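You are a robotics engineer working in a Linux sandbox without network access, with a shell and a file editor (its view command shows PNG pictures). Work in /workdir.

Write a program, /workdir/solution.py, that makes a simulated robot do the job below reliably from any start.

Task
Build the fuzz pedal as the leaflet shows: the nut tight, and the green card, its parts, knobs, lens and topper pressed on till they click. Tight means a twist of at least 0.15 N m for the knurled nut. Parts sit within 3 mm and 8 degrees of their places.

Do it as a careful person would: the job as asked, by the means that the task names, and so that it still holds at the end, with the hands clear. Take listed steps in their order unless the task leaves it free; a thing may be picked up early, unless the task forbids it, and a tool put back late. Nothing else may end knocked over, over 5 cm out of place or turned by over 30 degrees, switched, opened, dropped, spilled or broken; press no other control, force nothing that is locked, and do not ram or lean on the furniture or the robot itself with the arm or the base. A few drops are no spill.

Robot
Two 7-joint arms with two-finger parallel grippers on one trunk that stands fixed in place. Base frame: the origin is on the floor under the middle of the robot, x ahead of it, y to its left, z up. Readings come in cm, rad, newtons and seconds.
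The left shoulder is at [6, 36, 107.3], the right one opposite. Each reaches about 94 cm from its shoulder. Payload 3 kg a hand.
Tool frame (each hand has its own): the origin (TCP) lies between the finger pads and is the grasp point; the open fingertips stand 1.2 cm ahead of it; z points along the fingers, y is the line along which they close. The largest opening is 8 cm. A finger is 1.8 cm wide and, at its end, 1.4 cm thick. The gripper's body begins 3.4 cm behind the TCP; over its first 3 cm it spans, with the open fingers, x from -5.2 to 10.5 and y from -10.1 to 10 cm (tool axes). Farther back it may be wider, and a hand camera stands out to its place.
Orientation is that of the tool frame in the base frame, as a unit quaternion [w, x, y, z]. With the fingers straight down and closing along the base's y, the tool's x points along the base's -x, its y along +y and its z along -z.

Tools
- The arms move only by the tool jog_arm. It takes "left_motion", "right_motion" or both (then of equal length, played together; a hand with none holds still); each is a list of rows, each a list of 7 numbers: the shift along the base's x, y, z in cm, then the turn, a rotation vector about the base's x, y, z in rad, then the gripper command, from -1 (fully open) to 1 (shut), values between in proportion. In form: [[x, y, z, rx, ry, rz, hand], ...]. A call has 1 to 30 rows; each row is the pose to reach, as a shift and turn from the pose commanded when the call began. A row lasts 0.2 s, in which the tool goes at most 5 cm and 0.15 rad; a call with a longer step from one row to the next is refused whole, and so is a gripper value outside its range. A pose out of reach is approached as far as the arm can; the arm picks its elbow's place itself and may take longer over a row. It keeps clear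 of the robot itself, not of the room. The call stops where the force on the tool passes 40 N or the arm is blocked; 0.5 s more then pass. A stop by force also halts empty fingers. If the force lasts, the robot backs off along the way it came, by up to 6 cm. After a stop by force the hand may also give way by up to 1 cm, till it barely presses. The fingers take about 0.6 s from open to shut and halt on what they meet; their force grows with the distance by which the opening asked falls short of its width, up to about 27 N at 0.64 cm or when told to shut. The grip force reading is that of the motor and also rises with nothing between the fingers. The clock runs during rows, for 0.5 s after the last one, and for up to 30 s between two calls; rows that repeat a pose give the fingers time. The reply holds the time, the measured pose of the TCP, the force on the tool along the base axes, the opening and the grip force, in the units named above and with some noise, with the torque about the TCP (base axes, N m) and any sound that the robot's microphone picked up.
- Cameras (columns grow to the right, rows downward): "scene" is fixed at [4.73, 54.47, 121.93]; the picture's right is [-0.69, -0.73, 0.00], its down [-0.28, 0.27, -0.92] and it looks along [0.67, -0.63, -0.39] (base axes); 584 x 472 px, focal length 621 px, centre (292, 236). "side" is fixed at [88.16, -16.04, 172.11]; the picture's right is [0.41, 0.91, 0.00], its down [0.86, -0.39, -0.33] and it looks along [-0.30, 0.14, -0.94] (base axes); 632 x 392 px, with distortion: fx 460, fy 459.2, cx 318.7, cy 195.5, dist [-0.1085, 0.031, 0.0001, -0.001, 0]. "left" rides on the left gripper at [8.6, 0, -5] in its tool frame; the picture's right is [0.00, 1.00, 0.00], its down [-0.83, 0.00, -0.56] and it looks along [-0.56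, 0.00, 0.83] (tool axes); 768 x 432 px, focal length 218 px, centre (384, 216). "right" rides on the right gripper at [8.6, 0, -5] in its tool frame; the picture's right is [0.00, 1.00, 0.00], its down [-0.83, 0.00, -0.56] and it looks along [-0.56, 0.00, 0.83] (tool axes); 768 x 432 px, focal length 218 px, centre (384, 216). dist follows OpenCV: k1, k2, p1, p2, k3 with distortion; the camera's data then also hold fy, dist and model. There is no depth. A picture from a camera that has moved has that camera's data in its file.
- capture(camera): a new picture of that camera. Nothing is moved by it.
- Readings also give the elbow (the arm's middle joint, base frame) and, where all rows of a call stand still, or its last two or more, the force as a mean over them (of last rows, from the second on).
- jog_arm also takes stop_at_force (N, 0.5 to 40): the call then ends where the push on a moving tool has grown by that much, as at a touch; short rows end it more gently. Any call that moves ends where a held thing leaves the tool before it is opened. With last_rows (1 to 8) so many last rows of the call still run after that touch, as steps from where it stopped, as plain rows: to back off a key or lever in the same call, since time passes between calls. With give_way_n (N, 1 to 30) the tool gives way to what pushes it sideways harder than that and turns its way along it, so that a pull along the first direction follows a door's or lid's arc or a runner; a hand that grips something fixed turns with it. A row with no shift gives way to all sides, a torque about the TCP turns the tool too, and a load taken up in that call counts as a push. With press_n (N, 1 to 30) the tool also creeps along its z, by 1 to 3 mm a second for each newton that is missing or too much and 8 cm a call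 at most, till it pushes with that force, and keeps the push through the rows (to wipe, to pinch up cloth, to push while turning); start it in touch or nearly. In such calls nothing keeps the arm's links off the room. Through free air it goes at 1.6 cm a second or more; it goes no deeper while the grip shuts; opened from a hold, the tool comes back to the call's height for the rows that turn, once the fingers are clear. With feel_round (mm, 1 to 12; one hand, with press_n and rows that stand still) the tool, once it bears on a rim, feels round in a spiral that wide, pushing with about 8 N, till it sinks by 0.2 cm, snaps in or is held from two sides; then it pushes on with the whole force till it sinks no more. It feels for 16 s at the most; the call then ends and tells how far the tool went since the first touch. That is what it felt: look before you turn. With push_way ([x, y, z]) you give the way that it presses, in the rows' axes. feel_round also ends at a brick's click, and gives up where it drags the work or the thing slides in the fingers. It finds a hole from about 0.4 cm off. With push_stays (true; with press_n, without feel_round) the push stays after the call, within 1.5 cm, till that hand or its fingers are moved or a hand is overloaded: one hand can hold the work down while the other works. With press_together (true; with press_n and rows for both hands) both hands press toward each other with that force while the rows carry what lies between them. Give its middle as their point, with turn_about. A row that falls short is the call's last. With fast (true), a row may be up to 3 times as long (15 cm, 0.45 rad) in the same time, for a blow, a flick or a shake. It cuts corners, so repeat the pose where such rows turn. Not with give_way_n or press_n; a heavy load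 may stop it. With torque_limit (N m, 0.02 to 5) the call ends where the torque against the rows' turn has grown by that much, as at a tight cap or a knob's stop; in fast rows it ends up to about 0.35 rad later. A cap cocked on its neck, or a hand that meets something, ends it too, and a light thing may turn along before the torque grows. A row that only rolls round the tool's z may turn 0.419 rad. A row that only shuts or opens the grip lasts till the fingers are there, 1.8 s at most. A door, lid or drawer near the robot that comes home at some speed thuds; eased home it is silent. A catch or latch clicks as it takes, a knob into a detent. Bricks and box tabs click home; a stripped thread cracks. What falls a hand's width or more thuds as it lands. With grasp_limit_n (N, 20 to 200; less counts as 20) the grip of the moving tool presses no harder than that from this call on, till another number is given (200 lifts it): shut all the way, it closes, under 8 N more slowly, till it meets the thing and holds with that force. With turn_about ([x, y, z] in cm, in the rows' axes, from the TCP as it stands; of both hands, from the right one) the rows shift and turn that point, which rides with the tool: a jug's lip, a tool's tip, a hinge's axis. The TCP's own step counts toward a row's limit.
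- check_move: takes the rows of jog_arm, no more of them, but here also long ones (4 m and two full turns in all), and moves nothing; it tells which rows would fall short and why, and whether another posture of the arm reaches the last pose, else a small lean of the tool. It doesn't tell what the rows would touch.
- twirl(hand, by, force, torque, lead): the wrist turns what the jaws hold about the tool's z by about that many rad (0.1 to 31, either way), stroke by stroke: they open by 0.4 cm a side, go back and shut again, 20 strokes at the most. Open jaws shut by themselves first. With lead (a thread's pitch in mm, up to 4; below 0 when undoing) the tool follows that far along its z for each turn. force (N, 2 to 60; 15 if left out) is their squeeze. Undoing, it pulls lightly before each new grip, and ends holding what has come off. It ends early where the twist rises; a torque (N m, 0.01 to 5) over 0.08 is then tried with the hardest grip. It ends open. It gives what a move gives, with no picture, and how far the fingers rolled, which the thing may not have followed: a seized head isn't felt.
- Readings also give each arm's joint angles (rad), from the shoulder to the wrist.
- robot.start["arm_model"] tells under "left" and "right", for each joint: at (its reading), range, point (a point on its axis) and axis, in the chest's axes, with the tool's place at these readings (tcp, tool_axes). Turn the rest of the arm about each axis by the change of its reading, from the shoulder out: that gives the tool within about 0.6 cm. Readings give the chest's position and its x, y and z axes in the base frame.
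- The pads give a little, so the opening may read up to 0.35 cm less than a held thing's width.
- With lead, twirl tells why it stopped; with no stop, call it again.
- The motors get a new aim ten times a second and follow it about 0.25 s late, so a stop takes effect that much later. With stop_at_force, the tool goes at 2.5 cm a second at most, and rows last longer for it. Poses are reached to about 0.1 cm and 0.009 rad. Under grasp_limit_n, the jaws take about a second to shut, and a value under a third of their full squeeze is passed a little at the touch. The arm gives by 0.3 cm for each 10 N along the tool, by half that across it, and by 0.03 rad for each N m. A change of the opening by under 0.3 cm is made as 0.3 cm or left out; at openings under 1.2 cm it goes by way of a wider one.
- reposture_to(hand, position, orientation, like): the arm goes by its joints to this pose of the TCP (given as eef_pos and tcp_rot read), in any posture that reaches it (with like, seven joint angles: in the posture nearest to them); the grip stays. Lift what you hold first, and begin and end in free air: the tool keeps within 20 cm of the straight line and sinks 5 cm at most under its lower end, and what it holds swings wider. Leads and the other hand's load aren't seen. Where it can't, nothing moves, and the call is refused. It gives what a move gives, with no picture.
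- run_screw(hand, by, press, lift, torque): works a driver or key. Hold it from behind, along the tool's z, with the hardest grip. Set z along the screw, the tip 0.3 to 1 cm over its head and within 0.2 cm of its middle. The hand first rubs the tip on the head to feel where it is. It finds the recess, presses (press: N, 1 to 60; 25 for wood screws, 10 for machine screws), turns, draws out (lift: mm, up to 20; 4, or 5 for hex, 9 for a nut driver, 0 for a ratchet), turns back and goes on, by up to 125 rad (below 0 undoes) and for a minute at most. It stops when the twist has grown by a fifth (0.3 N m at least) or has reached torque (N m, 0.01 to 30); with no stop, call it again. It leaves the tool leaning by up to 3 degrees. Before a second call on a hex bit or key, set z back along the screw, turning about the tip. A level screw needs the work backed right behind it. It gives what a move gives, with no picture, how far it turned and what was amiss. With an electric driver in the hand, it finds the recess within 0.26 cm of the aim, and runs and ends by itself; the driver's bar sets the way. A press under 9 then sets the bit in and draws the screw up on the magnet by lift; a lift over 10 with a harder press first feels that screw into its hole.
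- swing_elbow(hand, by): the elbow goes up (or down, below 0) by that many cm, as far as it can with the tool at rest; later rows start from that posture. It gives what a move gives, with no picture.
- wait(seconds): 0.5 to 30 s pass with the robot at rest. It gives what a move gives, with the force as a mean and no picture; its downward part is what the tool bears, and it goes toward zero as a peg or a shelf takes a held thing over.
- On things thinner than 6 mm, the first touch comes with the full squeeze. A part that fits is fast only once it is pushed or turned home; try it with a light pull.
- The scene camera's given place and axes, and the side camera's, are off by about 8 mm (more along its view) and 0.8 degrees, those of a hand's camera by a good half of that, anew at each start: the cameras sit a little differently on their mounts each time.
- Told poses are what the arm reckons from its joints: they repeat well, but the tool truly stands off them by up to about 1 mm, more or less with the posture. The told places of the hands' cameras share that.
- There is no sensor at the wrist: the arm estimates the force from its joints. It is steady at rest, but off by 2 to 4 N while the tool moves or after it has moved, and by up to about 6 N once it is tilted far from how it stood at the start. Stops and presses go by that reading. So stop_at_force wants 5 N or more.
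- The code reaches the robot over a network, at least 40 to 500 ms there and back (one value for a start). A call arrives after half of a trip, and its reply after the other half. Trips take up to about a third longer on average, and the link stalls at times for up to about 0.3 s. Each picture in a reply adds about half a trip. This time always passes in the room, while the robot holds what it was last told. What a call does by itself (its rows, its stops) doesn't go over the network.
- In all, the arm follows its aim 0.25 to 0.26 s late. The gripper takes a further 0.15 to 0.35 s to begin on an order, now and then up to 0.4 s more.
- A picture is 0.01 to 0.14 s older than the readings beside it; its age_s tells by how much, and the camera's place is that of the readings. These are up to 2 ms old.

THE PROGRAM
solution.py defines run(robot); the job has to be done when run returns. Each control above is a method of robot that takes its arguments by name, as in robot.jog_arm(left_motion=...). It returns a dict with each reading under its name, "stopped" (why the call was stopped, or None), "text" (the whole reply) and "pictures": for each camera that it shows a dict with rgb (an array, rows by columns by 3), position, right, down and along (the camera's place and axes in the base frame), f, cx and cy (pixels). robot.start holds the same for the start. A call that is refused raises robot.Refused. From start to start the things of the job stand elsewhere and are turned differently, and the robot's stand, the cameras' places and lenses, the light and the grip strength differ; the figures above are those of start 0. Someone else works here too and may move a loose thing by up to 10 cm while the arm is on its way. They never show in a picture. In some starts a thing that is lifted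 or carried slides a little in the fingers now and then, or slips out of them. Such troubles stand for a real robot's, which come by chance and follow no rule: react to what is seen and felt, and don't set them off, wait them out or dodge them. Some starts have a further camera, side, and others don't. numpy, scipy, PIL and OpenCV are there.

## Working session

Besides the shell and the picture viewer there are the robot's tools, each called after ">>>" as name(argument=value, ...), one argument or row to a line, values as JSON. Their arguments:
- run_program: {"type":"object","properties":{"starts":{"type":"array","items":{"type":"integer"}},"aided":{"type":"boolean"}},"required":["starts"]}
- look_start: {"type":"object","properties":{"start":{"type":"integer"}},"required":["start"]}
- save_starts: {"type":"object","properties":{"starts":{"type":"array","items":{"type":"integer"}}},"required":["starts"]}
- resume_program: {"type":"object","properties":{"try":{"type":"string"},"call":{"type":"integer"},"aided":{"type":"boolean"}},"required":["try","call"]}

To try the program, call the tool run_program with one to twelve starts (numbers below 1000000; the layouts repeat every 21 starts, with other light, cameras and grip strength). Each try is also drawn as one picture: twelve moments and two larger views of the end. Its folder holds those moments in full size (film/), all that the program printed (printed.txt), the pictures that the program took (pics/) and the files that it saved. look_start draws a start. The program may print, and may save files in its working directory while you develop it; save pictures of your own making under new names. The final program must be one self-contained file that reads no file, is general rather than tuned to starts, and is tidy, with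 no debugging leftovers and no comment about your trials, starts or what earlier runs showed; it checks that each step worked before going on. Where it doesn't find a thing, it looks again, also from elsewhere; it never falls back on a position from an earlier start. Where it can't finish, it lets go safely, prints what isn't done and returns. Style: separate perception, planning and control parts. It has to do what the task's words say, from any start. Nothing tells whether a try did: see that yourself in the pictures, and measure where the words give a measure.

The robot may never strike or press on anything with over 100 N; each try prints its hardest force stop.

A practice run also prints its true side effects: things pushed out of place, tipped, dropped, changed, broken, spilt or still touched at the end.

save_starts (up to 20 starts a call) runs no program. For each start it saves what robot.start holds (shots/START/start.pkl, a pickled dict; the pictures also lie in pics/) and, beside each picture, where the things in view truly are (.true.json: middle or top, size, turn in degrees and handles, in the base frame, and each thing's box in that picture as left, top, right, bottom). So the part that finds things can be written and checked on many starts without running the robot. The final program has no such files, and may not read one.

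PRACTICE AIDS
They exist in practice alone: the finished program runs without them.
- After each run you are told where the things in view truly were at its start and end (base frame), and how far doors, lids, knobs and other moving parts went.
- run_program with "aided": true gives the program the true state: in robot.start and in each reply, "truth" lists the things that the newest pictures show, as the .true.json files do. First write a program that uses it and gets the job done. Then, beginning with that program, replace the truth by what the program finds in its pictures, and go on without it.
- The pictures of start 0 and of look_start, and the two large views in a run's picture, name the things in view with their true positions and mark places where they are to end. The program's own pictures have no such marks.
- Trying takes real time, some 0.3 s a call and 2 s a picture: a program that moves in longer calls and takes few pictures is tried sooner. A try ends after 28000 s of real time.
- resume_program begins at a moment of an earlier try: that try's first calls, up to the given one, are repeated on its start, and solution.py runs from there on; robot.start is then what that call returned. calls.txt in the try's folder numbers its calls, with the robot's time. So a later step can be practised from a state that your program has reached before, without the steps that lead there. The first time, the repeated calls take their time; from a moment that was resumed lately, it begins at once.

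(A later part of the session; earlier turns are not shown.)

>>> run_program(
  starts=[14,15,16,17,18,19,20,4],
  aided=true,
)

```text
start 14: the program ran to its end; ended at 1762 s after 859 calls; force stops 0; side effects: none; picture: runs/027_start14/film.png
truly, at the start (base frame, cm): pedal battery middle [52.7, 34.5, 75.9], turned -135.0 degrees; board spacer middle [63.0, 23.0, 75.9], turned -170.0 degrees; board spacer middle [58.4, 21.3, 76.9], turned 161.0 degrees; board spacer middle [40.9, 31.9, 75.9], turned -157.0 degrees; board spacer middle [58.3, 12.8, 76.9], turned 25.0 degrees; pedal cover middle [49.2, 8.8, 77.8], turned -90.0 degrees; switch washer middle [55.0, -23.5, 77.0], turned -90.0 degrees; pedal circuit card middle [49.2, 17.2, 78.8], turned -90.0 degrees; chip middle [55.4, -10.5, 77.0], turned -90.0 degrees; film capacitor middle [54.2, -32.4, 76.4], turned -26.0 degrees; film capacitor middle [38.1, -12.2, 76.0], turned 165.0 degrees; knurled nut middle [49.2, -32.4, 76.4], turned 125.0 degrees; pedal knob middle [55.0, -17.0, 76.7], turned -90.0 degrees; pedal knob middle [37.5, -25.6, 75.7], turned 179.0 degrees; pedal knob middle [37.4, -21.4, 75.7], turned -6.0 degrees; lamp lens middle [37.0, -29.8, 75.6], turned 76.0 degrees
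truly, at the end (base frame, cm): pedal battery middle [49.2, -2.1, 77.2], turned -90.0 degrees; board spacer middle [43.6, -4.1, 77.2], turned -170.0 degrees; board spacer middle [54.8, -0.1, 77.2], turned 162.0 degrees; board spacer middle [43.6, 0.0, 77.2], turned -158.0 degrees; board spacer middle [54.8, -4.1, 77.2], turned 27.0 degrees; pedal cover middle [49.2, -2.1, 78.2], turned -90.0 degrees; switch washer middle [45.1, -2.1, 80.1], turned -90.0 degrees; pedal circuit card middle [49.2, -2.1, 80.1], turned -90.0 degrees; chip middle [48.2, -0.6, 78.8], turned -89.0 degrees; film capacitor middle [49.5, -3.8, 79.0], turned -90.0 degrees; film capacitor middle [47.1, -3.8, 79.0], turned 90.0 degrees; knurled nut middle [45.0, -2.1, 80.7], turned 108.0 degrees; pedal knob middle [53.8, -3.4, 80.9], turned -90.0 degrees; pedal knob middle [51.2, -2.0, 80.9], turned -90.0 degrees; pedal knob middle [53.8, -0.6, 80.9], turned -89.0 degrees; lamp lens middle [48.2, -2.1, 80.6], turned -151.0 degrees
The pedal is built.

start 15: the program ran to its end; ended at 465 s after 303 calls; force stops 0; side effects: none; picture: runs/027_start15/film.png
truly, at the start (base frame, cm): pedal battery middle [44.0, 11.7, 76.9], turned -99.0 degrees; board spacer middle [53.6, 17.9, 76.9], turned 20.0 degrees; board spacer middle [66.6, 20.1, 75.9], turned 68.0 degrees; board spacer middle [54.7, 32.7, 75.9], turned -57.0 degrees; board spacer middle [62.0, 25.0, 76.9], turned 154.0 degrees; pedal cover middle [54.2, 3.8, 77.8], turned -90.0 degrees; switch washer middle [60.0, -28.5, 77.0], turned -90.0 degrees; pedal circuit card middle [54.2, 12.2, 78.8], turned -90.0 degrees; chip middle [67.5, -24.0, 75.4], turned -168.0 degrees; film capacitor middle [56.8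, -35.4, 76.4], turned 98.0 degrees; film capacitor middle [42.6, -27.3, 75.4], turned -33.0 degrees; knurled nut middle [42.7, -20.1, 75.9], turned -33.0 degrees; pedal knob middle [50.8, -30.7, 76.7], turned 173.0 degrees; pedal knob middle [64.3, -7.4, 76.7], turned 85.0 degrees; pedal knob middle [63.3, -38.3, 76.7], turned -71.0 degrees; lamp lens middle [42.4, -35.6, 75.5], turned -76.0 degrees
truly, at the end (base frame, cm): pedal battery middle [54.1, -7.1, 77.2], turned -90.0 degrees; board spacer middle [59.7, -9.0, 77.2], turned 43.0 degrees; board spacer middle [59.8, -5.1, 77.2], turned 52.0 degrees; board spacer middle [48.6, -5.0, 77.2], turned -56.0 degrees; board spacer middle [48.6, -9.0, 77.2], turned 153.0 degrees; pedal cover middle [54.2, 3.8, 77.8], turned -90.0 degrees; switch washer middle [60.0, -28.5, 77.0], turned -90.0 degrees; pedal circuit card middle [54.1, 11.4, 77.7], turned 97.0 degrees; chip middle [67.5, -24.0, 75.4], turned -168.0 degrees; film capacitor middle [56.8, -35.4, 76.4], turned 96.0 degrees; film capacitor middle [42.6, -27.3, 75.4], turned -33.0 degrees; knurled nut middle [42.7, -20.1, 75.9], turned -33.0 degrees; pedal knob middle [50.8, -30.7, 76.7], turned 173.0 degrees; pedal knob middle [64.3, -7.4, 76.7], turned 85.0 degrees; pedal knob middle [63.3, -38.3, 76.7], turned -71.0 degrees; lamp lens middle [42.4, -35.6, 75.5], turned -76.0 degrees
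Stopped: no card is to be found. Not done: card, red capacitor, yellow capacitor, chip, cover, washer, nut, knob, knob, knob, topper, lens.

start 16: the program ran to its end; ended at 534 s after 718 calls; force stops 0; side effects: none; picture: runs/027_start16/film.png
truly, at the start (base frame, cm): pedal battery middle [51.3, 44.9, 75.9], turned 172.0 degrees; board spacer middle [59.3, 32.6, 76.9], turned -119.0 degrees; board spacer middle [61.4, 35.2, 75.9], turned 173.0 degrees; board spacer middle [58.7, 28.3, 76.9], turned -68.0 degrees; board spacer middle [62.0, 39.4, 75.5], turned 95.0 degrees; pedal cover middle [43.0, 18.8, 77.8], turned -94.0 degrees; switch washer middle [55.0, -13.5, 77.0], turned -90.0 degrees; pedal circuit card middle [49.2, 27.2, 78.8], turned -90.0 degrees; chip middle [58.8, 8.6, 76.4], turned -107.0 degrees; film capacitor middle [49.4, -0.5, 76.6], turned -90.0 degrees; film capacitor middle [37.8, 6.5, 75.4], turned -176.0 degrees; knurled nut middle [52.6, -18.1, 76.4], turned 71.0 degrees; pedal knob middle [42.7, -21.9, 76.7], turned 15.0 degrees; pedal knob middle [50.1, -24.4, 76.7], turned -100.0 degrees; pedal knob middle [36.5, -10.3, 75.9], turned 92.0 degrees; lamp lens middle [38.0, -16.7, 75.5], turned -94.0 degrees
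truly, at the end (base frame, cm): pedal battery middle [51.3, 44.9, 75.9], turned 172.0 degrees; board spacer middle [54.8, 9.9, 77.2], turned -130.0 degrees; board spacer middle [43.6, 6.0, 77.2], turned -173.0 degrees; board spacer middle [54.8, 5.9, 77.2], turned -56.0 degrees; board spacer middle [43.2, -1.0, 76.5], turned 94.0 degrees; pedal cover middle [43.0, 18.8, 77.8], turned -94.0 degrees; switch washer middle [55.0, -13.5, 77.0], turned -90.0 degrees; pedal circuit card middle [49.2, 27.2, 78.8], turned -90.0 degrees; chip middle [58.8, 8.6, 76.4], turned -107.0 degrees; film capacitor middle [49.4, -0.5, 76.6], turned -90.0 degrees; film capacitor middle [37.8, 6.5, 75.4], turned -176.0 degrees; knurled nut middle [52.6, -18.1, 76.4], turned 71.0 degrees; pedal knob middle [42.7, -21.9, 76.7], turned 15.0 degrees; pedal knob middle [50.1, -24.4, 76.7], turned -100.0 degrees; pedal knob middle [36.5, -10.3, 75.9], turned 92.0 degrees; lamp lens middle [38.0, -16.7, 75.5], turned -94.0 degrees
Stopped: the spacer would not go on. Not done: spacer, battery, card, red capacitor, yellow capacitor, chip, cover, washer, nut, knob, knob, knob, topper, lens.

start 17: the program ran to its end; ended at 1704 s after 850 calls; force stops 0; side effects: none; picture: runs/027_start17/film.png
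truly, at the start (base frame, cm): pedal battery middle [64.6, 24.0, 76.9], turned 10.0 degrees; board spacer middle [74.7, 32.6, 75.9], turned -169.0 degrees; board spacer middle [76.7, 12.8, 75.9], turned -1.0 degrees; board spacer middle [68.9, 31.9, 75.9], turned -86.0 degrees; board spacer middle [72.2, 21.5, 76.9], turned -128.0 degrees; pedal cover middle [64.2, 8.8, 77.8], turned -90.0 degrees; switch washer middle [70.0, -23.5, 77.0], turned -90.0 degrees; pedal circuit card middle [64.2, 17.2, 78.8], turned -90.0 degrees; chip middle [76.7, -15.9, 75.4], turned 7.0 degrees; film capacitor middle [70.4, -28.0, 76.4], turned -24.0 degrees; film capacitor middle [60.5, -34.9, 76.4], turned -85.0 degrees; knurled nut middle [53.1, -19.6, 76.1], turned 148.0 degrees; pedal knob middle [54.7, -31.5, 76.7], turned 68.0 degrees; pedal knob middle [51.7, -3.8, 75.9], turned 99.0 degrees; pedal knob middle [73.6, -34.1, 76.7], turned -149.0 degrees; lamp lens middle [61.4, -27.5, 76.5], turned 17.0 degrees
truly, at the end (base frame, cm): pedal battery middle [64.3, -2.0, 77.2], turned -90.0 degrees; board spacer middle [58.7, 0.0, 77.2], turned -170.0 degrees; board spacer middle [69.9, -4.0, 77.2], turned 18.0 degrees; board spacer middle [58.7, -4.0, 77.2], turned -85.0 degrees; board spacer middle [69.9, 0.0, 77.2], turned -126.0 degrees; pedal cover middle [64.4, -2.0, 78.2], turned -90.0 degrees; switch washer middle [60.2, -2.0, 80.1], turned -75.0 degrees; pedal circuit card middle [64.3, -2.0, 80.1], turned -90.0 degrees; chip middle [63.3, -0.5, 78.8], turned -90.0 degrees; film capacitor middle [64.6, -3.7, 79.0], turned -90.0 degrees; film capacitor middle [62.2, -3.7, 79.0], turned 90.0 degrees; knurled nut middle [60.1, -2.0, 80.7], turned 135.0 degrees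; pedal knob middle [68.9, -3.4, 80.9], turned -90.0 degrees; pedal knob middle [66.3, -2.0, 80.9], turned -90.0 degrees; pedal knob middle [68.9, -0.6, 80.9], turned -90.0 degrees; lamp lens middle [63.3, -2.0, 80.6], turned 20.0 degrees
The pedal is built.

start 18: the program ran to its end; ended at 1579 s after 737 calls; force stops 0; side effects: none; picture: runs/027_start18/film.png
truly, at the start (base frame, cm): pedal battery middle [73.3, 25.4, 76.9], turned 81.0 degrees; board spacer middle [77.9, 16.3, 75.9], turned 17.0 degrees; board spacer middle [58.5, 28.5, 75.9], turned -153.0 degrees; board spacer middle [56.0, 21.5, 76.9], turned -49.0 degrees; board spacer middle [61.3, 22.8, 76.9], turned 142.0 degrees; pedal cover middle [64.2, 3.8, 77.8], turned -90.0 degrees; switch washer middle [70.0, -28.5, 77.0], turned -90.0 degrees; pedal circuit card middle [64.2, 12.2, 78.8], turned -90.0 degrees; chip middle [58.9, -36.4, 76.4], turned 101.0 degrees; film capacitor middle [52.3, -21.4, 75.4], turned -160.0 degrees; film capacitor middle [63.8, -31.9, 76.4], turned 164.0 degrees; knurled nut middle [75.4, -37.8, 76.0], turned 10.0 degrees; pedal knob middle [73.4, -32.5, 76.7], turned -149.0 degrees; pedal knob middle [64.0, -36.2, 76.7], turned -25.0 degrees; pedal knob middle [60.5, -32.9, 76.7], turned -86.0 degrees; lamp lens middle [52.5, -9.2, 75.5], turned -121.0 degrees
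truly, at the end (base frame, cm): pedal battery middle [64.3, -7.1, 77.2], turned -90.0 degrees; board spacer middle [58.7, -5.0, 77.2], turned -80.0 degrees; pedal cover middle [64.3, -7.0, 78.2], turned -90.0 degrees; switch washer middle [60.1, -7.0, 80.1], turned -90.0 degrees; pedal circuit card middle [64.3, -7.0, 80.1], turned -90.0 degrees; chip middle [63.3, -5.5, 78.8], turned -90.0 degrees; film capacitor middle [64.6, -8.7, 79.0], turned -90.0 degrees; film capacitor middle [62.2, -8.7, 79.0], turned 90.0 degrees; knurled nut middle [60.1, -7.0, 80.7], turned -10.0 degrees; pedal knob middle [68.9, -5.6, 80.9], turned -91.0 degrees; pedal knob middle [66.3, -7.0, 80.9], turned -91.0 degrees; pedal knob middle [68.9, -8.4, 80.9], turned -89.0 degrees; lamp lens middle [63.3, -7.0, 80.6], turned -122.0 degrees; switch topper middle [60.1, -7.0, 82.0], turned -55.0 degrees
The pedal is built.

start 19: the program ran to its end; ended at 1381 s after 673 calls; force stops 0; side effects: none; picture: runs/027_start19/film.png
truly, at the start (base frame, cm): pedal battery middle [63.7, 31.4, 75.9], turned -25.0 degrees; board spacer middle [73.4, 19.4, 75.9], turned -141.0 degrees; board spacer middle [68.2, 10.7, 76.9], turned 178.0 degrees; board spacer middle [62.0, 22.0, 76.9], turned 144.0 degrees; board spacer middle [56.7, 28.6, 75.9], turned -127.0 degrees; pedal cover middle [59.2, 3.8, 77.8], turned -90.0 degrees; switch washer middle [65.0, -28.5, 77.0], turned -90.0 degrees; pedal circuit card middle [59.2, 12.2, 78.8], turned -90.0 degrees; chip middle [56.1, -30.3, 76.4], turned -94.0 degrees; film capacitor middle [62.4, -34.7, 76.4], turned -130.0 degrees; film capacitor middle [49.6, -6.1, 76.4], turned 27.0 degrees; knurled nut middle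 [52.9, -37.4, 76.4], turned -68.0 degrees; pedal knob middle [65.0, -22.0, 76.7], turned -90.0 degrees; pedal knob middle [59.2, -22.0, 76.7], turned -90.0 degrees; pedal knob middle [52.3, -32.7, 76.7], turned -120.0 degrees; lamp lens middle [69.4, -34.2, 76.5], turned 35.0 degrees
truly, at the end (base frame, cm): pedal battery middle [59.2, -7.0, 77.2], turned -90.0 degrees; board spacer middle [53.6, -8.9, 77.2], turned -142.0 degrees; board spacer middle [64.9, -9.0, 77.2], turned 179.0 degrees; board spacer middle [64.8, -5.0, 77.2], turned 146.0 degrees; board spacer middle [53.7, -5.0, 77.2], turned -155.0 degrees; pedal cover middle [59.2, -7.0, 78.2], turned -90.0 degrees; switch washer middle [55.1, -7.0, 80.1], turned -90.0 degrees; pedal circuit card middle [59.3, -7.0, 80.1], turned -90.0 degrees; chip middle [58.3, -5.5, 78.8], turned -91.0 degrees; film capacitor middle [59.6, -8.7, 79.0], turned -90.0 degrees; film capacitor middle [57.2, -8.7, 79.0], turned 90.0 degrees; knurled nut middle [55.1, -7.0, 80.7], turned -85.0 degrees; pedal knob middle [63.9, -5.6, 80.9], turned -90.0 degrees; pedal knob middle [63.9, -8.4, 80.9], turned -89.0 degrees; pedal knob middle [61.3, -7.0, 80.9], turned -90.0 degrees; lamp lens middle [58.3, -7.0, 80.6], turned 32.0 degrees
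The pedal is built.

start 20: the program ran to its end; ended at 1140 s after 633 calls; force stops 0; side effects: none; picture: runs/027_start20/film.png
truly, at the start (base frame, cm): pedal battery middle [58.9, 16.5, 76.9], turned -81.0 degrees; board spacer middle [64.7, 23.1, 76.9], turned 0.0 degrees; board spacer middle [82.5, 10.2, 75.9], turned -90.0 degrees; board spacer middle [77.1, 11.0, 76.9], turned 5.0 degrees; board spacer middle [65.3, 27.7, 75.9], turned -150.0 degrees; pedal cover middle [69.2, 3.8, 77.8], turned -90.0 degrees; switch washer middle [75.0, -28.5, 77.0], turned -90.0 degrees; pedal circuit card middle [69.2, 12.2, 78.8], turned -90.0 degrees; chip middle [58.1, -18.7, 76.0], turned 151.0 degrees; film capacitor middle [59.6, -7.1, 76.4], turned 55.0 degrees; film capacitor middle [63.4, -15.5, 76.6], turned -90.0 degrees; knurled nut middle [59.1, -33.9, 76.4], turned 104.0 degrees; pedal knob middle [75.2, -33.8, 76.7], turned -177.0 degrees; pedal knob middle [61.8, -38.8, 76.7], turned 180.0 degrees; pedal knob middle [79.5, -35.9, 76.7], turned -53.0 degrees; lamp lens middle [76.1, -37.3, 76.5], turned 0.0 degrees
truly, at the end (base frame, cm): pedal battery middle [69.3, -7.0, 77.2], turned -90.0 degrees; board spacer middle [63.6, -9.0, 77.2], turned 0.0 degrees; board spacer middle [74.9, -5.1, 77.2], turned -57.0 degrees; board spacer middle [74.9, -9.1, 77.2], turned -9.0 degrees; board spacer middle [63.6, -5.1, 77.2], turned 162.0 degrees; pedal cover middle [69.2, 3.8, 77.8], turned -90.0 degrees; switch washer middle [75.0, -28.5, 77.0], turned -90.0 degrees; pedal circuit card middle [69.2, -7.0, 80.1], turned -90.0 degrees; chip middle [58.1, -18.7, 76.0], turned 151.0 degrees; film capacitor middle [69.5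, -8.7, 79.0], turned 90.0 degrees; film capacitor middle [67.1, -8.7, 79.0], turned -90.0 degrees; knurled nut middle [59.1, -33.9, 76.4], turned 104.0 degrees; pedal knob middle [75.2, -33.8, 76.7], turned -177.0 degrees; pedal knob middle [61.8, -38.8, 76.7], turned 180.0 degrees; pedal knob middle [79.5, -35.9, 76.7], turned -53.0 degrees; lamp lens middle [76.1, -37.3, 76.5], turned 0.0 degrees
Stopped: no chip is to be found. Not done: chip, cover, washer, nut, knob, knob, knob, topper, lens.

start 4: the program ran to its end; ended at 1532 s after 767 calls; force stops 0; side effects: none; picture: runs/027_start4/film.png
truly, at the start (base frame, cm): pedal battery middle [67.4, 17.2, 75.9], turned -103.0 degrees; board spacer middle [44.1, 13.2, 76.9], turned 135.0 degrees; board spacer middle [45.4, 25.5, 75.9], turned -29.0 degrees; board spacer middle [45.5, 4.1, 76.9], turned 65.0 degrees; board spacer middle [58.4, 11.9, 76.9], turned -145.0 degrees; pedal cover middle [54.2, -1.2, 77.8], turned -90.0 degrees; switch washer middle [60.0, -33.5, 77.0], turned -90.0 degrees; pedal circuit card middle [54.2, 7.2, 78.8], turned -90.0 degrees; chip middle [64.5, -11.9, 76.4], turned 42.0 degrees; film capacitor middle [44.8, -12.0, 76.4], turned 105.0 degrees; film capacitor middle [42.7, -31.5, 75.4], turned 19.0 degrees; knurled nut middle [44.1, -42.8, 76.4], turned 0.0 degrees; pedal knob middle [60.1, -39.4, 76.7], turned 173.0 degrees; pedal knob middle [41.7, -21.6, 75.9], turned 99.0 degrees; pedal knob middle [53.7, -39.0, 76.7], turned -159.0 degrees; lamp lens middle [50.0, -42.8, 76.5], turned -170.0 degrees
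truly, at the end (base frame, cm): pedal battery middle [54.3, -12.0, 77.2], turned -90.0 degrees; board spacer middle [48.7, -13.9, 77.2], turned 103.0 degrees; board spacer middle [48.7, -10.0, 77.2], turned -29.0 degrees; board spacer middle [59.8, -14.0, 77.2], turned 34.0 degrees; board spacer middle [59.9, -10.0, 77.2], turned 125.0 degrees; pedal cover middle [54.2, -12.0, 78.2], turned -90.0 degrees; switch washer middle [50.1, -12.0, 80.1], turned -90.0 degrees; pedal circuit card middle [54.3, -12.0, 80.1], turned -90.0 degrees; chip middle [53.3, -10.5, 78.8], turned -90.0 degrees; film capacitor middle [54.6, -13.7, 79.0], turned 90.0 degrees; film capacitor middle [52.2, -13.7, 79.0], turned 90.0 degrees; knurled nut middle [50.1, -12.0, 80.7], turned -15.0 degrees; pedal knob middle [56.3, -12.0, 80.9], turned -90.0 degrees; pedal knob middle [58.9, -13.4, 80.9], turned -90.0 degrees; pedal knob middle [58.9, -10.6, 80.9], turned -89.0 degrees; lamp lens middle [53.3, -12.0, 80.6], turned -169.0 degrees
The pedal is built.
```

```bash
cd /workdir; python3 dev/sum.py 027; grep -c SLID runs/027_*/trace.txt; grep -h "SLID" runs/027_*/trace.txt
```

```text
start4 OK cpu80 t1532 mem339 n767 | 3spacer@111[F]:NOT x2; spacer is no longer there. | 7yellow@291[mmFmmmF]:
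start14 OK cpu74 t1762 mem333 n859 | 6red@192[mmFmmF]:feel | 7yellow@322[mmFFFmmmF]:feel x2; yellow capacitor did not sink on to its se; SLIDE[-0.0, 0.0, -0.3]@427 | 16lens@812[mF]:feel
start15 FAIL cpu40 t464 mem341 n303 | survey[]:missing [] low ['yellow capacitor (-11.59,-20.31,-0.63) s0.24'] | 5card@165[F]:held thing left tool; NOT; sweep x6; **Stopped: no card is to be found. Not done: card, red capacit
start16 FAIL cpu189 t534 mem330 n718 | survey[]:missing [] low ['chip (-2.32,-0.56,1.28) s0.20', 'knob (-12.72,-18.23,-0.06) s0.20'] | 1spacer@67[F]:feel | 3spacer@116[m]:short x463; arm fell short. x23; **Stopped: the spacer would not go on. Not done: spacer, batte
start17 OK cpu125 t1704 mem353 n850 | survey[]:missing ['knob'] low [] | 6red@209[mmFFFmmF]:SLIDE[0.1, -0.2, 0.3]@292; feel | 9cover@502[F]:feel | 14knob@704[mF]:sweep; NOT x2 | 15topper@787[F]:feel
start18 OK cpu98 t1579 mem454 n737 | survey[]:missing [] low ['chip (-2.24,0.09,0.69) s0.18'] | 2spacer@95[F]:feel | 8chip@327[F]:NOT x5; sweep x2
start19 OK cpu67 t1381 mem350 n673 | 1spacer@68[F]:feel | 7yellow@260[mmFmmF]:
start20 FAIL cpu154 t1140 mem820 n633 | 3spacer@136[F]:feel | 8chip@330[]:NOT x19; sweep x6; **Stopped: no chip is to be found. Not done: chip, cover, wash
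runs/027_start14/trace.txt:3
runs/027_start15/trace.txt:0
runs/027_start16/trace.txt:1
runs/027_start17/trace.txt:0
runs/027_start18/trace.txt:1
runs/027_start19/trace.txt:0
runs/027_start20/trace.txt:0
runs/027_start4/trace.txt:0
[370]   load SLID[-0.34  0.    0.03] d[0.07, 0.0, 0.07] m0.29 w0.72  TRUE d[0.1, 0.0, 0.1] y-180 t180
[427]   load SLID[-0.06  0.    0.3 ] d[0.01, 0.0, 0.03] m0.18 w0.68  TRUE d[-0.0, 0.0, -0.3] y0 t179
[842]   load SLID[ 0.25  0.   -0.38] d[-0.01, -0.0, -0.02] m0.07 w1.18  TRUE d[-0.0, 0.0, 0.2] y-62 t0
[79]   load SLID[-0.26  0.    0.03] d[0.05, -0.0, 0.01] m0.46 w0.87  TRUE d[0.1, -0.1, -0.0] y-30 t0
[107]   load SLID[ 0.33 -0.   -0.32] d[-0.06, -0.0, -0.01] m0.20 w0.92  TRUE d[-0.1, 0.0, 0.2] y-166 t0
```

```bash
cd /workdir; sed -n '/===== 5/,$p' runs/027_start15/trace.txt | cut -c1-220 | head -50; echo; sed -n '/===== 3/,$p' runs/027_start16/trace.txt | cut -c1-220 | head -60
```

```text
[165] ===== 5 card cpu35 l [0.3, 0.7, 0.5, 1.8, -0.1, 0.8, -1.8]
[168]  see card (-0.00,19.25,1.00) yaw0 t0 s0.70 v1  TRUE d[0.0, -0.0, 1.8] y0 t0
[172]  FIT l c1.6 d0.78 p1.6 w5.00 (-0.00,19.23,1.45)y0p0 > (0.00,0.00,2.83)y0p0  TRUE d[0.0, -0.0, 1.8] y0 t0
[176]     jog  (0.09,8.65,6.02) F [0.0, 2.0, 0.0] w2.68  the held thing left the tool   
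[176] Trying again: the held thing left the tool
[183]  NOT card (0.09,8.65,5.57) yaw0 t0 s-0.36 v2  TRUE d[-0.1, 7.6, -2.5] y0 t61
[187]  sweep left 0 20 17
[206]  sweep right 0 20 17
[225]  sweep left 50 15 13
[244]  sweep right 50 15 13
[263]  sweep left -50 15 13
[282]  sweep right -50 15 13
[301] Stopped: no card is to be found. Not done: card, red capacitor, yellow capacitor, chip, co
[303] END cpu40 t464 mem341

[116] ===== 3 spacer cpu32 l [-0.3, 0.4, 1.0, 2.5, -0.1, 0.6, -1.9]
[116]   straighten left [-0.3, 0.4, 1.0, 2.5, -0.1, 0.6, -1.9]
[119]   -> [0.3, -0.2, 0.1, 2.4, 0.0, 1.0, 0.4]
[123]  see spacer (12.81,31.45,-0.48) yaw-172 t90 s0.42 v1  TRUE d[-0.1, 0.0, -0.0] y-175 t90
[129]  MAT l c2.9 d0.40 p0.0 w1.00 (12.46,31.45,0.60)y4p-27 > (-6.40,-8.95,1.60)y5p-27  TRUE d[-0.0, -0.0, -0.0] y-175 t90
[135]   let go (-6.12,-8.96,-0.45)
[138]    short row 2: joint 5, 6 at its end (1 is at the shoulder); short by 4.4 cm a
[139]    short row 2: joint 5, 6 at its end (1 is at the shoulder); short by 0.8 cm a
[140]    short row 2: joint 5, 6 at its end (1 is at the shoulder); short by 0.4 cm a
[141]    short row 2: joint 5, 6 at its end (1 is at the shoulder); short by 4.3 cm a
[142]    short row 3: joint 5, 6 at its end (1 is at the shoulder); short by 1.1 cm a
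[143]    short row 3: joint 5, 6 at its end (1 is at the shoulder); short by 0.8 cm a
[144]    short row 2: joint 5, 6 at its end (1 is at the shoulder); short by 1.2 cm a
[145]    short row 2: joint 5, 6 at its end (1 is at the shoulder); short by 1.2 cm a
[146]    short row 2: joint 5, 6 at its end (1 is at the shoulder); short by 1.1 cm a
[147]    short row 4: joint 5, 6 at its end (1 is at the shoulder); short by 1.2 cm a
[148]    short row 3: joint 5, 6 at its end (1 is at the shoulder); short by 1.4 cm a
[149]    short row 2: joint 5, 6 at its end (1 is at the shoulder); short by 1.5 cm a
[150]    short row 2: joint 5, 6 at its end (1 is at the shoulder); short by 2.3 cm a
[154]  see spacer (-6.05,-8.96,0.50) yaw180 t90 s0.59 v1  TRUE d[0.0, 0.0, -0.0] y-176 t90
[155]    short row 4: joint 5, 6 at its end (1 is at the shoulder); short by 0.3 cm a
[156]    short row 4: joint 5, 6 at its end (1 is at the shoulder); short by 0.3 cm a
[157]    short row 2: joint 6, 7 at its end (1 is at the shoulder); short by 0.2 cm a
[158]    short row 2: joint 6, 7 at its end (1 is at the shoulder); short by 0.2 cm a
[159]    short row 4: joint 5, 6 at its end (1 is at the shoulder); short by 0.5 cm a
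[160]    short row 1: joint 5, 6 at its end (1 is at the shoulder); short by 2.2 cm a
[161]    short row 1: joint 5, 6 at its end (1 is at the shoulder); short by 2.2 cm a
[162]     jog  (-3.82,7.48,14.17) F [-0.0, 0.0, 0.0] w8.0  None [' joint 5, 6 at its end (1 is at the shoulder); short by 1.1 cm and 0.017 rad)']  
[162] Trying again: the arm fell short.
[163]     jog  (-3.99,7.55,15.04) F [1.0, -0.0, -0.0] w8.0  None [' joint 5, 6 at its end (1 is at the shoulder); short by 1.2 cm and 0.017 rad)']  
[164]    short row 1: joint 5, 6 at its end (1 is at the shoulder); short by 20.6 cm 
[165]    short row 1: joint 5, 6 at its end (1 is at the shoulder); short by 18.0 cm 
[166]    short row 1: joint 5, 6 at its end (1 is at the shoulder); short by 22.5 cm 
[167]    short row 1: joint 5, 6 at its end (1 is at the shoulder); short by 11.0 cm 
[168]    short row 1: joint 5, 6 at its end (1 is at the shoulder); short by 6.0 cm a
[169]    short row 1: joint 5, 6 at its end (1 is at the shoulder); short by 7.2 cm a
[170]    short row 1: joint 5, 6 at its end (1 is at the shoulder); short by 20.0 cm 
[171]    short row 1: joint 5, 6 at its end (1 is at the shoulder); short by 18.4 cm 
[172]    short row 1: joint 5, 6 at its end (1 is at the shoulder); short by 10.4 cm 
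[173]    short row 1: joint 5, 6 at its end (1 is at the shoulder); short by 5.0 cm a
[174]    short row 1: joint 5, 6 at its end (1 is at the shoulder); short by 10.6 cm 
[177]  see spacer (-6.07,-8.95,0.50) yaw172 t90 s0.61 v1  TRUE d[0.0, -0.0, -0.0] y-176 t90
[178]    short row 4: joint 5, 6 at its end (1 is at the shoulder); short by 0.2 cm a
[179]    short row 4: joint 5, 6 at its end (1 is at the shoulder); short by 0.2 cm a
[180]    short row 2: joint 6, 7 at its end (1 is at the shoulder); short by 0.2 cm a
[181]    short row 2: joint 6, 7 at its end (1 is at the shoulder); short by 0.2 cm a
[182]    short row 4: joint 5, 6 at its end (1 is at the shoulder); short by 0.6 cm a
[183]    short row 1: joint 5, 6 at its end (1 is at the shoulder); short by 2.4 cm a
[184]    short row 1: joint 5, 6 at its end (1 is at the shoulder); short by 2.4 cm a
[185]     jog  (-3.95,8.51,14.41) F [0.0, -1.0, 1.0] w8.0  None [' joint 5, 6 at its end (1 is at the shoulder); short by 4.2 cm and 0.052 rad)']  
[185] Trying again: the arm fell short.
[186]     jog  (-4.09,8.60,15.24) F [-0.0, 0.0, 1.0] w8.0  None [' joint 5, 6 at its end (1 is at the shoulder); short by 1.2 cm and 0.017 rad)']  
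[187]    short row 1: joint 5, 6 at its end (1 is at the shoulder); short by 21.6 cm 
[188]    short row 1: joint 5, 6 at its end (1 is at the shoulder); short by 19.2 cm 
[189]    short row 1: joint 5, 6 at its end (1 is at the shoulder); short by 23.5 cm 
[190]    short row 1: joint 5, 6 at its end (1 is at the shoulder); short by 11.0 cm 
[191]    short row 1: joint 5, 6 at its end (1 is at the shoulder); short by 6.2 cm a
[192]    short row 1: joint 5, 6 at its end (1 is at the shoulder); short by 7.6 cm a
[193]    short row 1: joint 5, 6 at its end (1 is at the shoulder); short by 21.0 cm 
[194]    short row 1: joint 5, 6 at its end (1 is at the shoulder); short by 19.4 cm 
```

```bash
cd /workdir; sed -n '/===== 8/,$p' runs/027_start20/trace.txt | cut -c1-200 | head -14; echo;  sed -n '/===== 8/,/===== 9/p' runs/027_start18/trace.txt | cut -c1-200; echo; sed -n '/===== 7/,/===== 8/p' runs/027_start14/trace.txt | cut -c1-200; sed -n '/===== 14/,/===== 15/p' runs/027_start17/trace.txt | cut -c1-200 | head -20; sed -n '/===== 11/,/===== 12/p' runs/027_start*/trace.txt | grep -E "twi|push"
```

```text
[330] ===== 8 chip cpu50 r [0.3, 0.7, 0.2, 1.7, -0.2, 0.7, -2.1]
[340]  NOT chip (-2.25,-0.46,0.69) yaw90 t180 s0.05 v3  TRUE d[-8.8, -11.3, -0.7] y-119 t90
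[349]  NOT chip (-11.72,-12.29,-0.60) yaw65 t90 s0.04 v3  TRUE d[0.6, 0.5, 0.6] y-119 t90
[360]  NOT chip (-11.20,-11.60,-0.16) yaw115 t60 s-0.08 v2  TRUE d[0.1, -0.1, 0.2] y-119 t90
[360]  sweep right 0 20 17
[386]   straighten right [-0.4, 1.1, 1.1, 1.6, -0.8, 1.0, -1.3]
[388]   -> [0.2, -0.2, 0.1, 2.4, 0.0, 1.0, 0.3]
[389]   straighten left [0.7, -0.8, -1.0, 2.6, -0.7, 1.1, 0.1]
[391]   -> [0.3, -0.2, 0.1, 2.4, 0.0, 1.0, 0.4]
[394]  NOT chip (-2.23,0.49,2.75) yaw1 t180 s0.06 v3  TRUE d[-8.9, -12.2, -2.7] y-119 t90
[401]  NOT chip (-13.55,-41.46,-0.60) yaw89 t90 s-0.22 v2  TRUE d[2.5, 29.7, 0.6] y-119 t90
[410]  NOT chip (2.36,-1.30,4.19) yaw132 t0 s0.03 v3  TRUE d[-13.4, -10.5, -4.2] y-119 t90
[410]  sweep left 0 20 17
[442]  NOT chip (-2.09,-0.49,2.77) yaw178 t90 s-0.02 v3  TRUE d[-9.0, -11.2, -2.8] y-119 t90

[327] ===== 8 chip cpu48 r [-0.1, 0.7, 0.6, 1.9, -0.6, 0.7, -1.8]
[339]  NOT chip (-2.28,0.09,0.69) yaw90 t180 s0.18 v3  TRUE d[-3.0, -29.4, -0.3] y-169 t0
[349]  NOT chip (-2.84,0.53,2.73) yaw-89 t90 s0.03 v3  TRUE d[-2.5, -29.9, -2.3] y-169 t0
[352]  sweep left 0 20 17
[353]   straighten left [0.7, -0.8, -1.0, 2.6, -0.7, 1.1, 0.1]
[355]   -> [0.3, -0.2, 0.1, 2.4, 0.0, 1.0, 0.4]
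[384]  NOT chip (-1.79,-0.63,3.11) yaw-12 t90 s0.06 v3  TRUE d[-3.5, -28.7, -2.7] y-169 t0
[391]  NOT chip (-10.71,-1.02,0.40) yaw-93 t0 s-0.11 v2  TRUE d[5.4, -28.3, 0.0] y-169 t0
[391]   straighten right [1.4, 0.6, -0.9, 2.2, 0.6, 0.5, 0.7]
[393]   -> [0.2, -0.2, 0.1, 2.4, 0.0, 1.0, 0.3]
[400]  NOT chip (-13.40,-7.25,-0.60) yaw92 t0 s-0.25 v2  TRUE d[8.1, -22.1, 1.0] y-169 t0
[400]  sweep right 0 20 17
[400]   straighten right [-0.4, 0.5, 0.9, 2.4, -0.2, 0.5, -1.5]
[402]   -> [0.2, -0.2, 0.1, 2.4, 0.0, 1.0, 0.3]
[423]  see chip (-5.37,-29.39,0.44) yaw-170 t0 s0.42 v1  TRUE d[0.1, 0.0, -0.0] y-169 t0
[428]  FIT r c1.8 d0.43 p0.0 w1.98 (-5.23,-30.12,1.56)y-80p0 > (-1.00,2.29,4.02)y90p0  TRUE d[0.1, 0.0, -0.0] y-169 t0
[434]   load d[0.02, -0.0, -0.03] m0.39 w1.89  TRUE d[0.0, -0.0, 0.0] y0 t0
[436]     jog 7 (-0.99,2.29,4.07) F [-1.0, -2.0, 3.0] w1.89  touch   
[436]   let go (-0.99,1.54,2.55)
[445]  see chip (-0.98,1.52,3.13) yaw1 t0 s0.58 v2  TRUE d[-0.0, 0.0, -0.2] y0 t0
[449]   push 20 proud 0.07 snap
[449] ===== 9 cover cpu83 r [0.2, 0.7, 0.3, 1.8, -0.3, 0.7, -0.9]

[322] ===== 7 yellow capacitor cpu42 r [0.9, 0.4, -0.3, 2.2, 0.2, 0.5, -0.1]
[326]  see yellow capacitor (-11.13,-10.22,-0.00) yaw163 t88 s0.79 v1  TRUE d[0.0, -0.0, 0.0] y-104 t90
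[331]  MAT r c1.8 d0.66 p0.1 w1.24 (-11.13,-10.22,1.32)y-15p0 > (-6.70,-11.76,2.05)y-15p-32  TRUE d[0.0, -0.0, -0.0] y-104 t90
[336]   let go (-6.03,-11.86,0.39)
[338]   straighten right [1.8, 0.6, -0.9, 2.8, 0.2, -0.2, 1.1]
[340]   -> [0.2, -0.2, 0.1, 2.4, 0.0, 1.0, 0.3]
[343]  see yellow capacitor (-6.23,-11.83,0.89) yaw-4 t90 s0.79 v1  TRUE d[0.0, 0.1, 0.0] y-107 t90
[348]  MAT r c1.3 d0.79 p0.0 w0.78 (-6.10,-11.38,1.60)y73p35 > (-5.92,-9.42,1.61)y102p-32  TRUE d[0.0, 0.1, 0.0] y-107 t90
[353]   let go (-5.97,-8.91,0.33)
[355]   straighten right [-0.7, 0.7, 1.0, 2.6, -0.2, 0.1, -1.4]
[357]   -> [0.2, -0.2, 0.1, 2.4, 0.0, 1.0, 0.3]
[360]  see yellow capacitor (-5.89,-9.30,0.60) yaw102 t0 s0.86 v1  TRUE d[-0.0, 0.0, -0.0] y-78 t180
[365]  FIT r c1.7 d0.77 p0.0 w0.78 (-5.86,-9.50,1.53)y101p0 > (-2.29,-1.73,4.02)y0p0  TRUE d[-0.0, 0.0, -0.0] y-78 t180
[370]   load SLID[-0.34  0.    0.03] d[0.07, 0.0, 0.07] m0.29 w0.72  TRUE d[0.1, 0.0, 0.1] y-180 t180
[372]     jog 7 (-2.63,-1.74,5.01) F [1.0, -3.0, -0.0] w0.72  touch   
[373]     jog feel (-2.91,-2.19,4.97) F [2.0, -5.0, 10.0] w0.72  None [' [-0.29, -0.45, 0.0]']  
[373] Trying again: the yellow capacitor did not sink on to its seat.
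[375]   let go (-5.97,-8.98,-0.02)
[381]  see yellow capacitor (-5.92,-9.23,0.60) yaw102 t0 s0.86 v1  TRUE d[0.0, 0.0, 0.0] y-78 t180
[386]  FIT l c2.1 d0.77 p0.0 w0.78 (-5.96,-9.04,1.52)y-79p0 > (-2.29,-1.73,4.02)y-0p0  TRUE d[0.0, 0.1, -0.0] y-78 t180
[391]   load d[-0.11, 0.0, -0.12] m0.66 w0.72  TRUE d[0.0, 0.0, 0.2] y0 t180
[393]     jog 7 (-2.30,-1.74,4.08) F [0.0, -2.0, 2.0] w0.72  touch   
[393]   let go (-2.10,-1.75,2.56)
[402]  see yellow capacitor (-2.16,-1.75,2.94) yaw180 t0 s0.45 v2  TRUE d[-0.1, 0.2, 0.2] y0 t157
[406]   push 20 proud 0.23 
[408]   push 27 proud 0.24 
[410]   push 33 proud 0.22 
[417]  see yellow capacitor (-2.12,-1.69,3.08) yaw-179 t1 s0.46 v2  TRUE d[0.0, 0.1, 0.0] y0 t157
[422]  FIT l c2.8 d0.78 p1.2 w0.79 (-2.31,-1.70,4.02)y1p0 > (-2.29,-1.73,4.03)y0p0  TRUE d[0.0, 0.1, 0.0] y0 t157
[427]   load SLID[-0.06  0.    0.3 ] d[0.01, 0.0, 0.03] m0.18 w0.68  TRUE d[-0.0, 0.0, -0.3] y0 t179
[429]     jog 7 (-2.33,-1.70,4.55) F [0.0, -2.0, 3.0] w0.68  touch   
[430]     jog feel (-2.32,-1.79,4.22) F [0.0, -1.0, 3.0] w0.68  sank/held [' [0.02, -0.08, -0.3]']  
[430]   let go (-2.05,-1.79,2.39)
[439]  see yellow capacitor (-2.06,-1.77,3.04) yaw-179 t1 s0.92 v2  TRUE d[-0.0, 0.0, -0.0] y0 t180
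[443]   push 20 proud 0.03 
[445]   push 27 proud 0.05 
[452]  see yellow capacitor (-2.07,-1.77,2.95) yaw-179 t180 s0.70 v2  TRUE d[0.0, 0.0, 0.0] y0 t180
[457]  MAT l c1.9 d0.68 p1.2 w0.78 (-2.30,-1.78,4.02)y1p0 > (-4.77,-11.95,1.68)y1p0  TRUE d[0.0, 0.0, -0.1] y0 t180
[462]   let go (-4.59,-11.96,0.04)
[468]  see yellow capacitor (-4.50,-11.95,0.60) yaw-178 t180 s0.85 v1  TRUE d[-0.1, -0.0, 0.0] y1 t180
[473]  MAT l c1.3 d0.69 p0.0 w0.78 (-5.04,-11.97,1.60)y1p-32 > (-5.01,-9.77,1.62)y-118p51  TRUE d[-0.1, -0.0, 0.0] y1 t180
[479]   let go (-4.63,-8.95,0.39)
[485]  see yellow capacitor (-4.71,-9.13,0.89) yaw122 t90 s0.64 v1  TRUE d[0.0, -0.0, 0.0] y-118 t90
[490]  MAT r c2.1 d0.82 p0.0 w0.78 (-4.63,-9.00,2.07)y62p35 > (-4.55,-9.89,1.70)y91p-25  TRUE d[0.0, -0.0, 0.0] y-118 t90
[495]   let go (-4.60,-8.98,0.35)
[497]   straighten right [-0.6, 0.6, 0.9, 2.6, -0.3, 0.0, -1.1]
[499]   -> [0.2, -0.2, 0.1, 2.4, 0.0, 1.0, 0.3]
[502]  see yellow capacitor (-4.64,-9.54,0.60) yaw-89 t0 s0.85 v1  TRUE d[0.1, -0.0, 0.0] y-89 t0
[506]  FIT r c1.7 d0.77 p0.0 w0.78 (-4.62,-9.75,1.52)y92p0 > (-2.29,-1.73,4.02)y0p0  TRUE d[0.1, -0.0, 0.0] y-89 t0
[511]   load d[-0.06, 0.0, -0.03] m0.61 w0.72  TRUE d[0.0, 0.0, 0.1] y-180 t0
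[513]     jog 7 (-2.23,-1.72,4.04) F [0.0, -1.0, -2.0] w0.72  touch   
[513]   let go (-2.03,-1.72,2.52)
[522]  see yellow capacitor (-2.06,-1.70,3.12) yaw-179 t0 s1.15 v2  TRUE d[0.0, 0.1, -0.0] y-179 t0
[526]   push 20 proud 0.04 snap
[526] ===== 8 chip cpu55 r [0.1, 0.5, 0.5, 2.3, -0.5, 0.5, -1.6]
[704] ===== 14 knob cpu78 r [0.5, 0.8, 0.0, 1.5, -0.0, 0.9, 0.5]
[704]  sweep right 0 20 17
[730]  NOT knob (4.57,-1.58,6.49) yaw1 t90 s-0.02 v2  TRUE d[0.1, 0.1, -1.6] y0 t0
[737]   straighten left [1.1, 1.0, -0.8, 1.4, 0.5, 0.9, 0.8]
[739]   -> [0.3, -0.2, 0.1, 2.4, 0.0, 1.0, 0.4]
[742]  NOT knob (4.58,1.42,6.31) yaw-131 t0 s0.04 v3  TRUE d[0.0, -0.2, -1.4] y0 t0
[745]  see knob (-12.59,-1.72,-0.07) yaw101 t90 s0.32 v1  TRUE d[-0.0, -0.1, -0.0] y-171 t90
[749]  MAT l c1.0 d0.65 p0.0 w1.84 (-13.23,-1.80,0.60)y10p-32 > (-5.43,13.67,1.57)y11p51  TRUE d[-0.0, -0.1, -0.0] y-171 t90
[754]   let go (-6.00,13.57,0.11)
[760]  see knob (-5.92,13.58,0.73) yaw113 t0 s0.89 v1  TRUE d[0.0, -0.0, -0.0] y113 t0
[765]  FIT l c0.7 d0.77 p0.0 w1.84 (-5.90,13.59,1.32)y-52p0 > (2.00,-0.00,5.62)y-165p0  TRUE d[-0.0, -0.0, -0.0] y113 t0
[770]   load d[-0.12, 0.0, 0.07] m0.68 w1.79  TRUE d[0.0, 0.0, 0.1] y0 t0
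[772]     jog 7 (2.05,0.00,5.60) F [1.0, -0.0, 0.0] w1.79  touch   
[772]   let go (2.05,0.00,4.28)
[781]  see knob (2.01,-0.01,4.88) yaw0 t1 s0.96 v2  TRUE d[-0.1, -0.1, 0.1] y0 t0
[785]   push 20 proud 0.18 
[787]   push 27 proud 0.07 snap
[787] ===== 15 topper cpu121 l [0.6, 0.8, 0.0, 1.5, -0.0, 0.8, 0.6]
[686]     twi  (-4.18,0.02,5.64) F [0.0, -0.0, -1.0] w3.87  the twist at the wrist rose to the torque asked for [' 1.117'] stroke 20 
[688]     twi  (-4.20,0.00,5.72) F [0.0, -1.0, -1.0] w3.85  the twist at the wrist rose to the torque asked for [' 0.384'] stroke 21 
[694]   push 7 proud 0.00 
[633]     twi  (-4.21,-0.03,5.62) F [0.0, 1.0, 0.0] w3.86  the twist at the wrist rose to the torque asked for [' 1.117'] stroke 20 
[635]     twi  (-4.22,-0.04,5.72) F [-0.0, -1.0, -1.0] w3.94  the twist at the wrist rose to the torque asked for [' 0.035'] stroke 21 
[641]   push 7 proud 0.04 
[580]     twi  (-4.21,0.03,5.63) F [0.0, 0.0, -0.0] w3.96  the twist at the wrist rose to the torque asked for [' 0.314'] stroke 21 
[582]     twi  (-4.17,0.00,5.64) F [0.0, 0.0, -1.0] w3.98  the twist at the wrist rose to the torque asked for [' 0.367'] stroke 22 
[588]   push 7 proud 0.00 
[519]     twi  (-4.17,-0.02,5.67) F [2.0, 2.0, -1.0] w3.98  the twist at the wrist rose to the torque asked for [' 1.117'] stroke 20 
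[521]     twi  (-4.18,0.03,5.73) F [1.0, 2.0, 1.0] w3.84  the twist at the wrist rose to the torque asked for [' 0.035'] stroke 21 
[527]   push 7 proud 0.03 
[593]     twi  (-4.19,-0.02,5.75) F [-0.0, 0.0, -0.0] w3.86  the twist at the wrist rose to the torque asked for [' 1.117'] stroke 20 
[595]     twi  (-4.23,0.04,5.73) F [-0.0, 0.0, -0.0] w3.86  the twist at the wrist rose to the torque asked for [' 0.384'] stroke 21 
[601]   push 7 proud 0.04 
```

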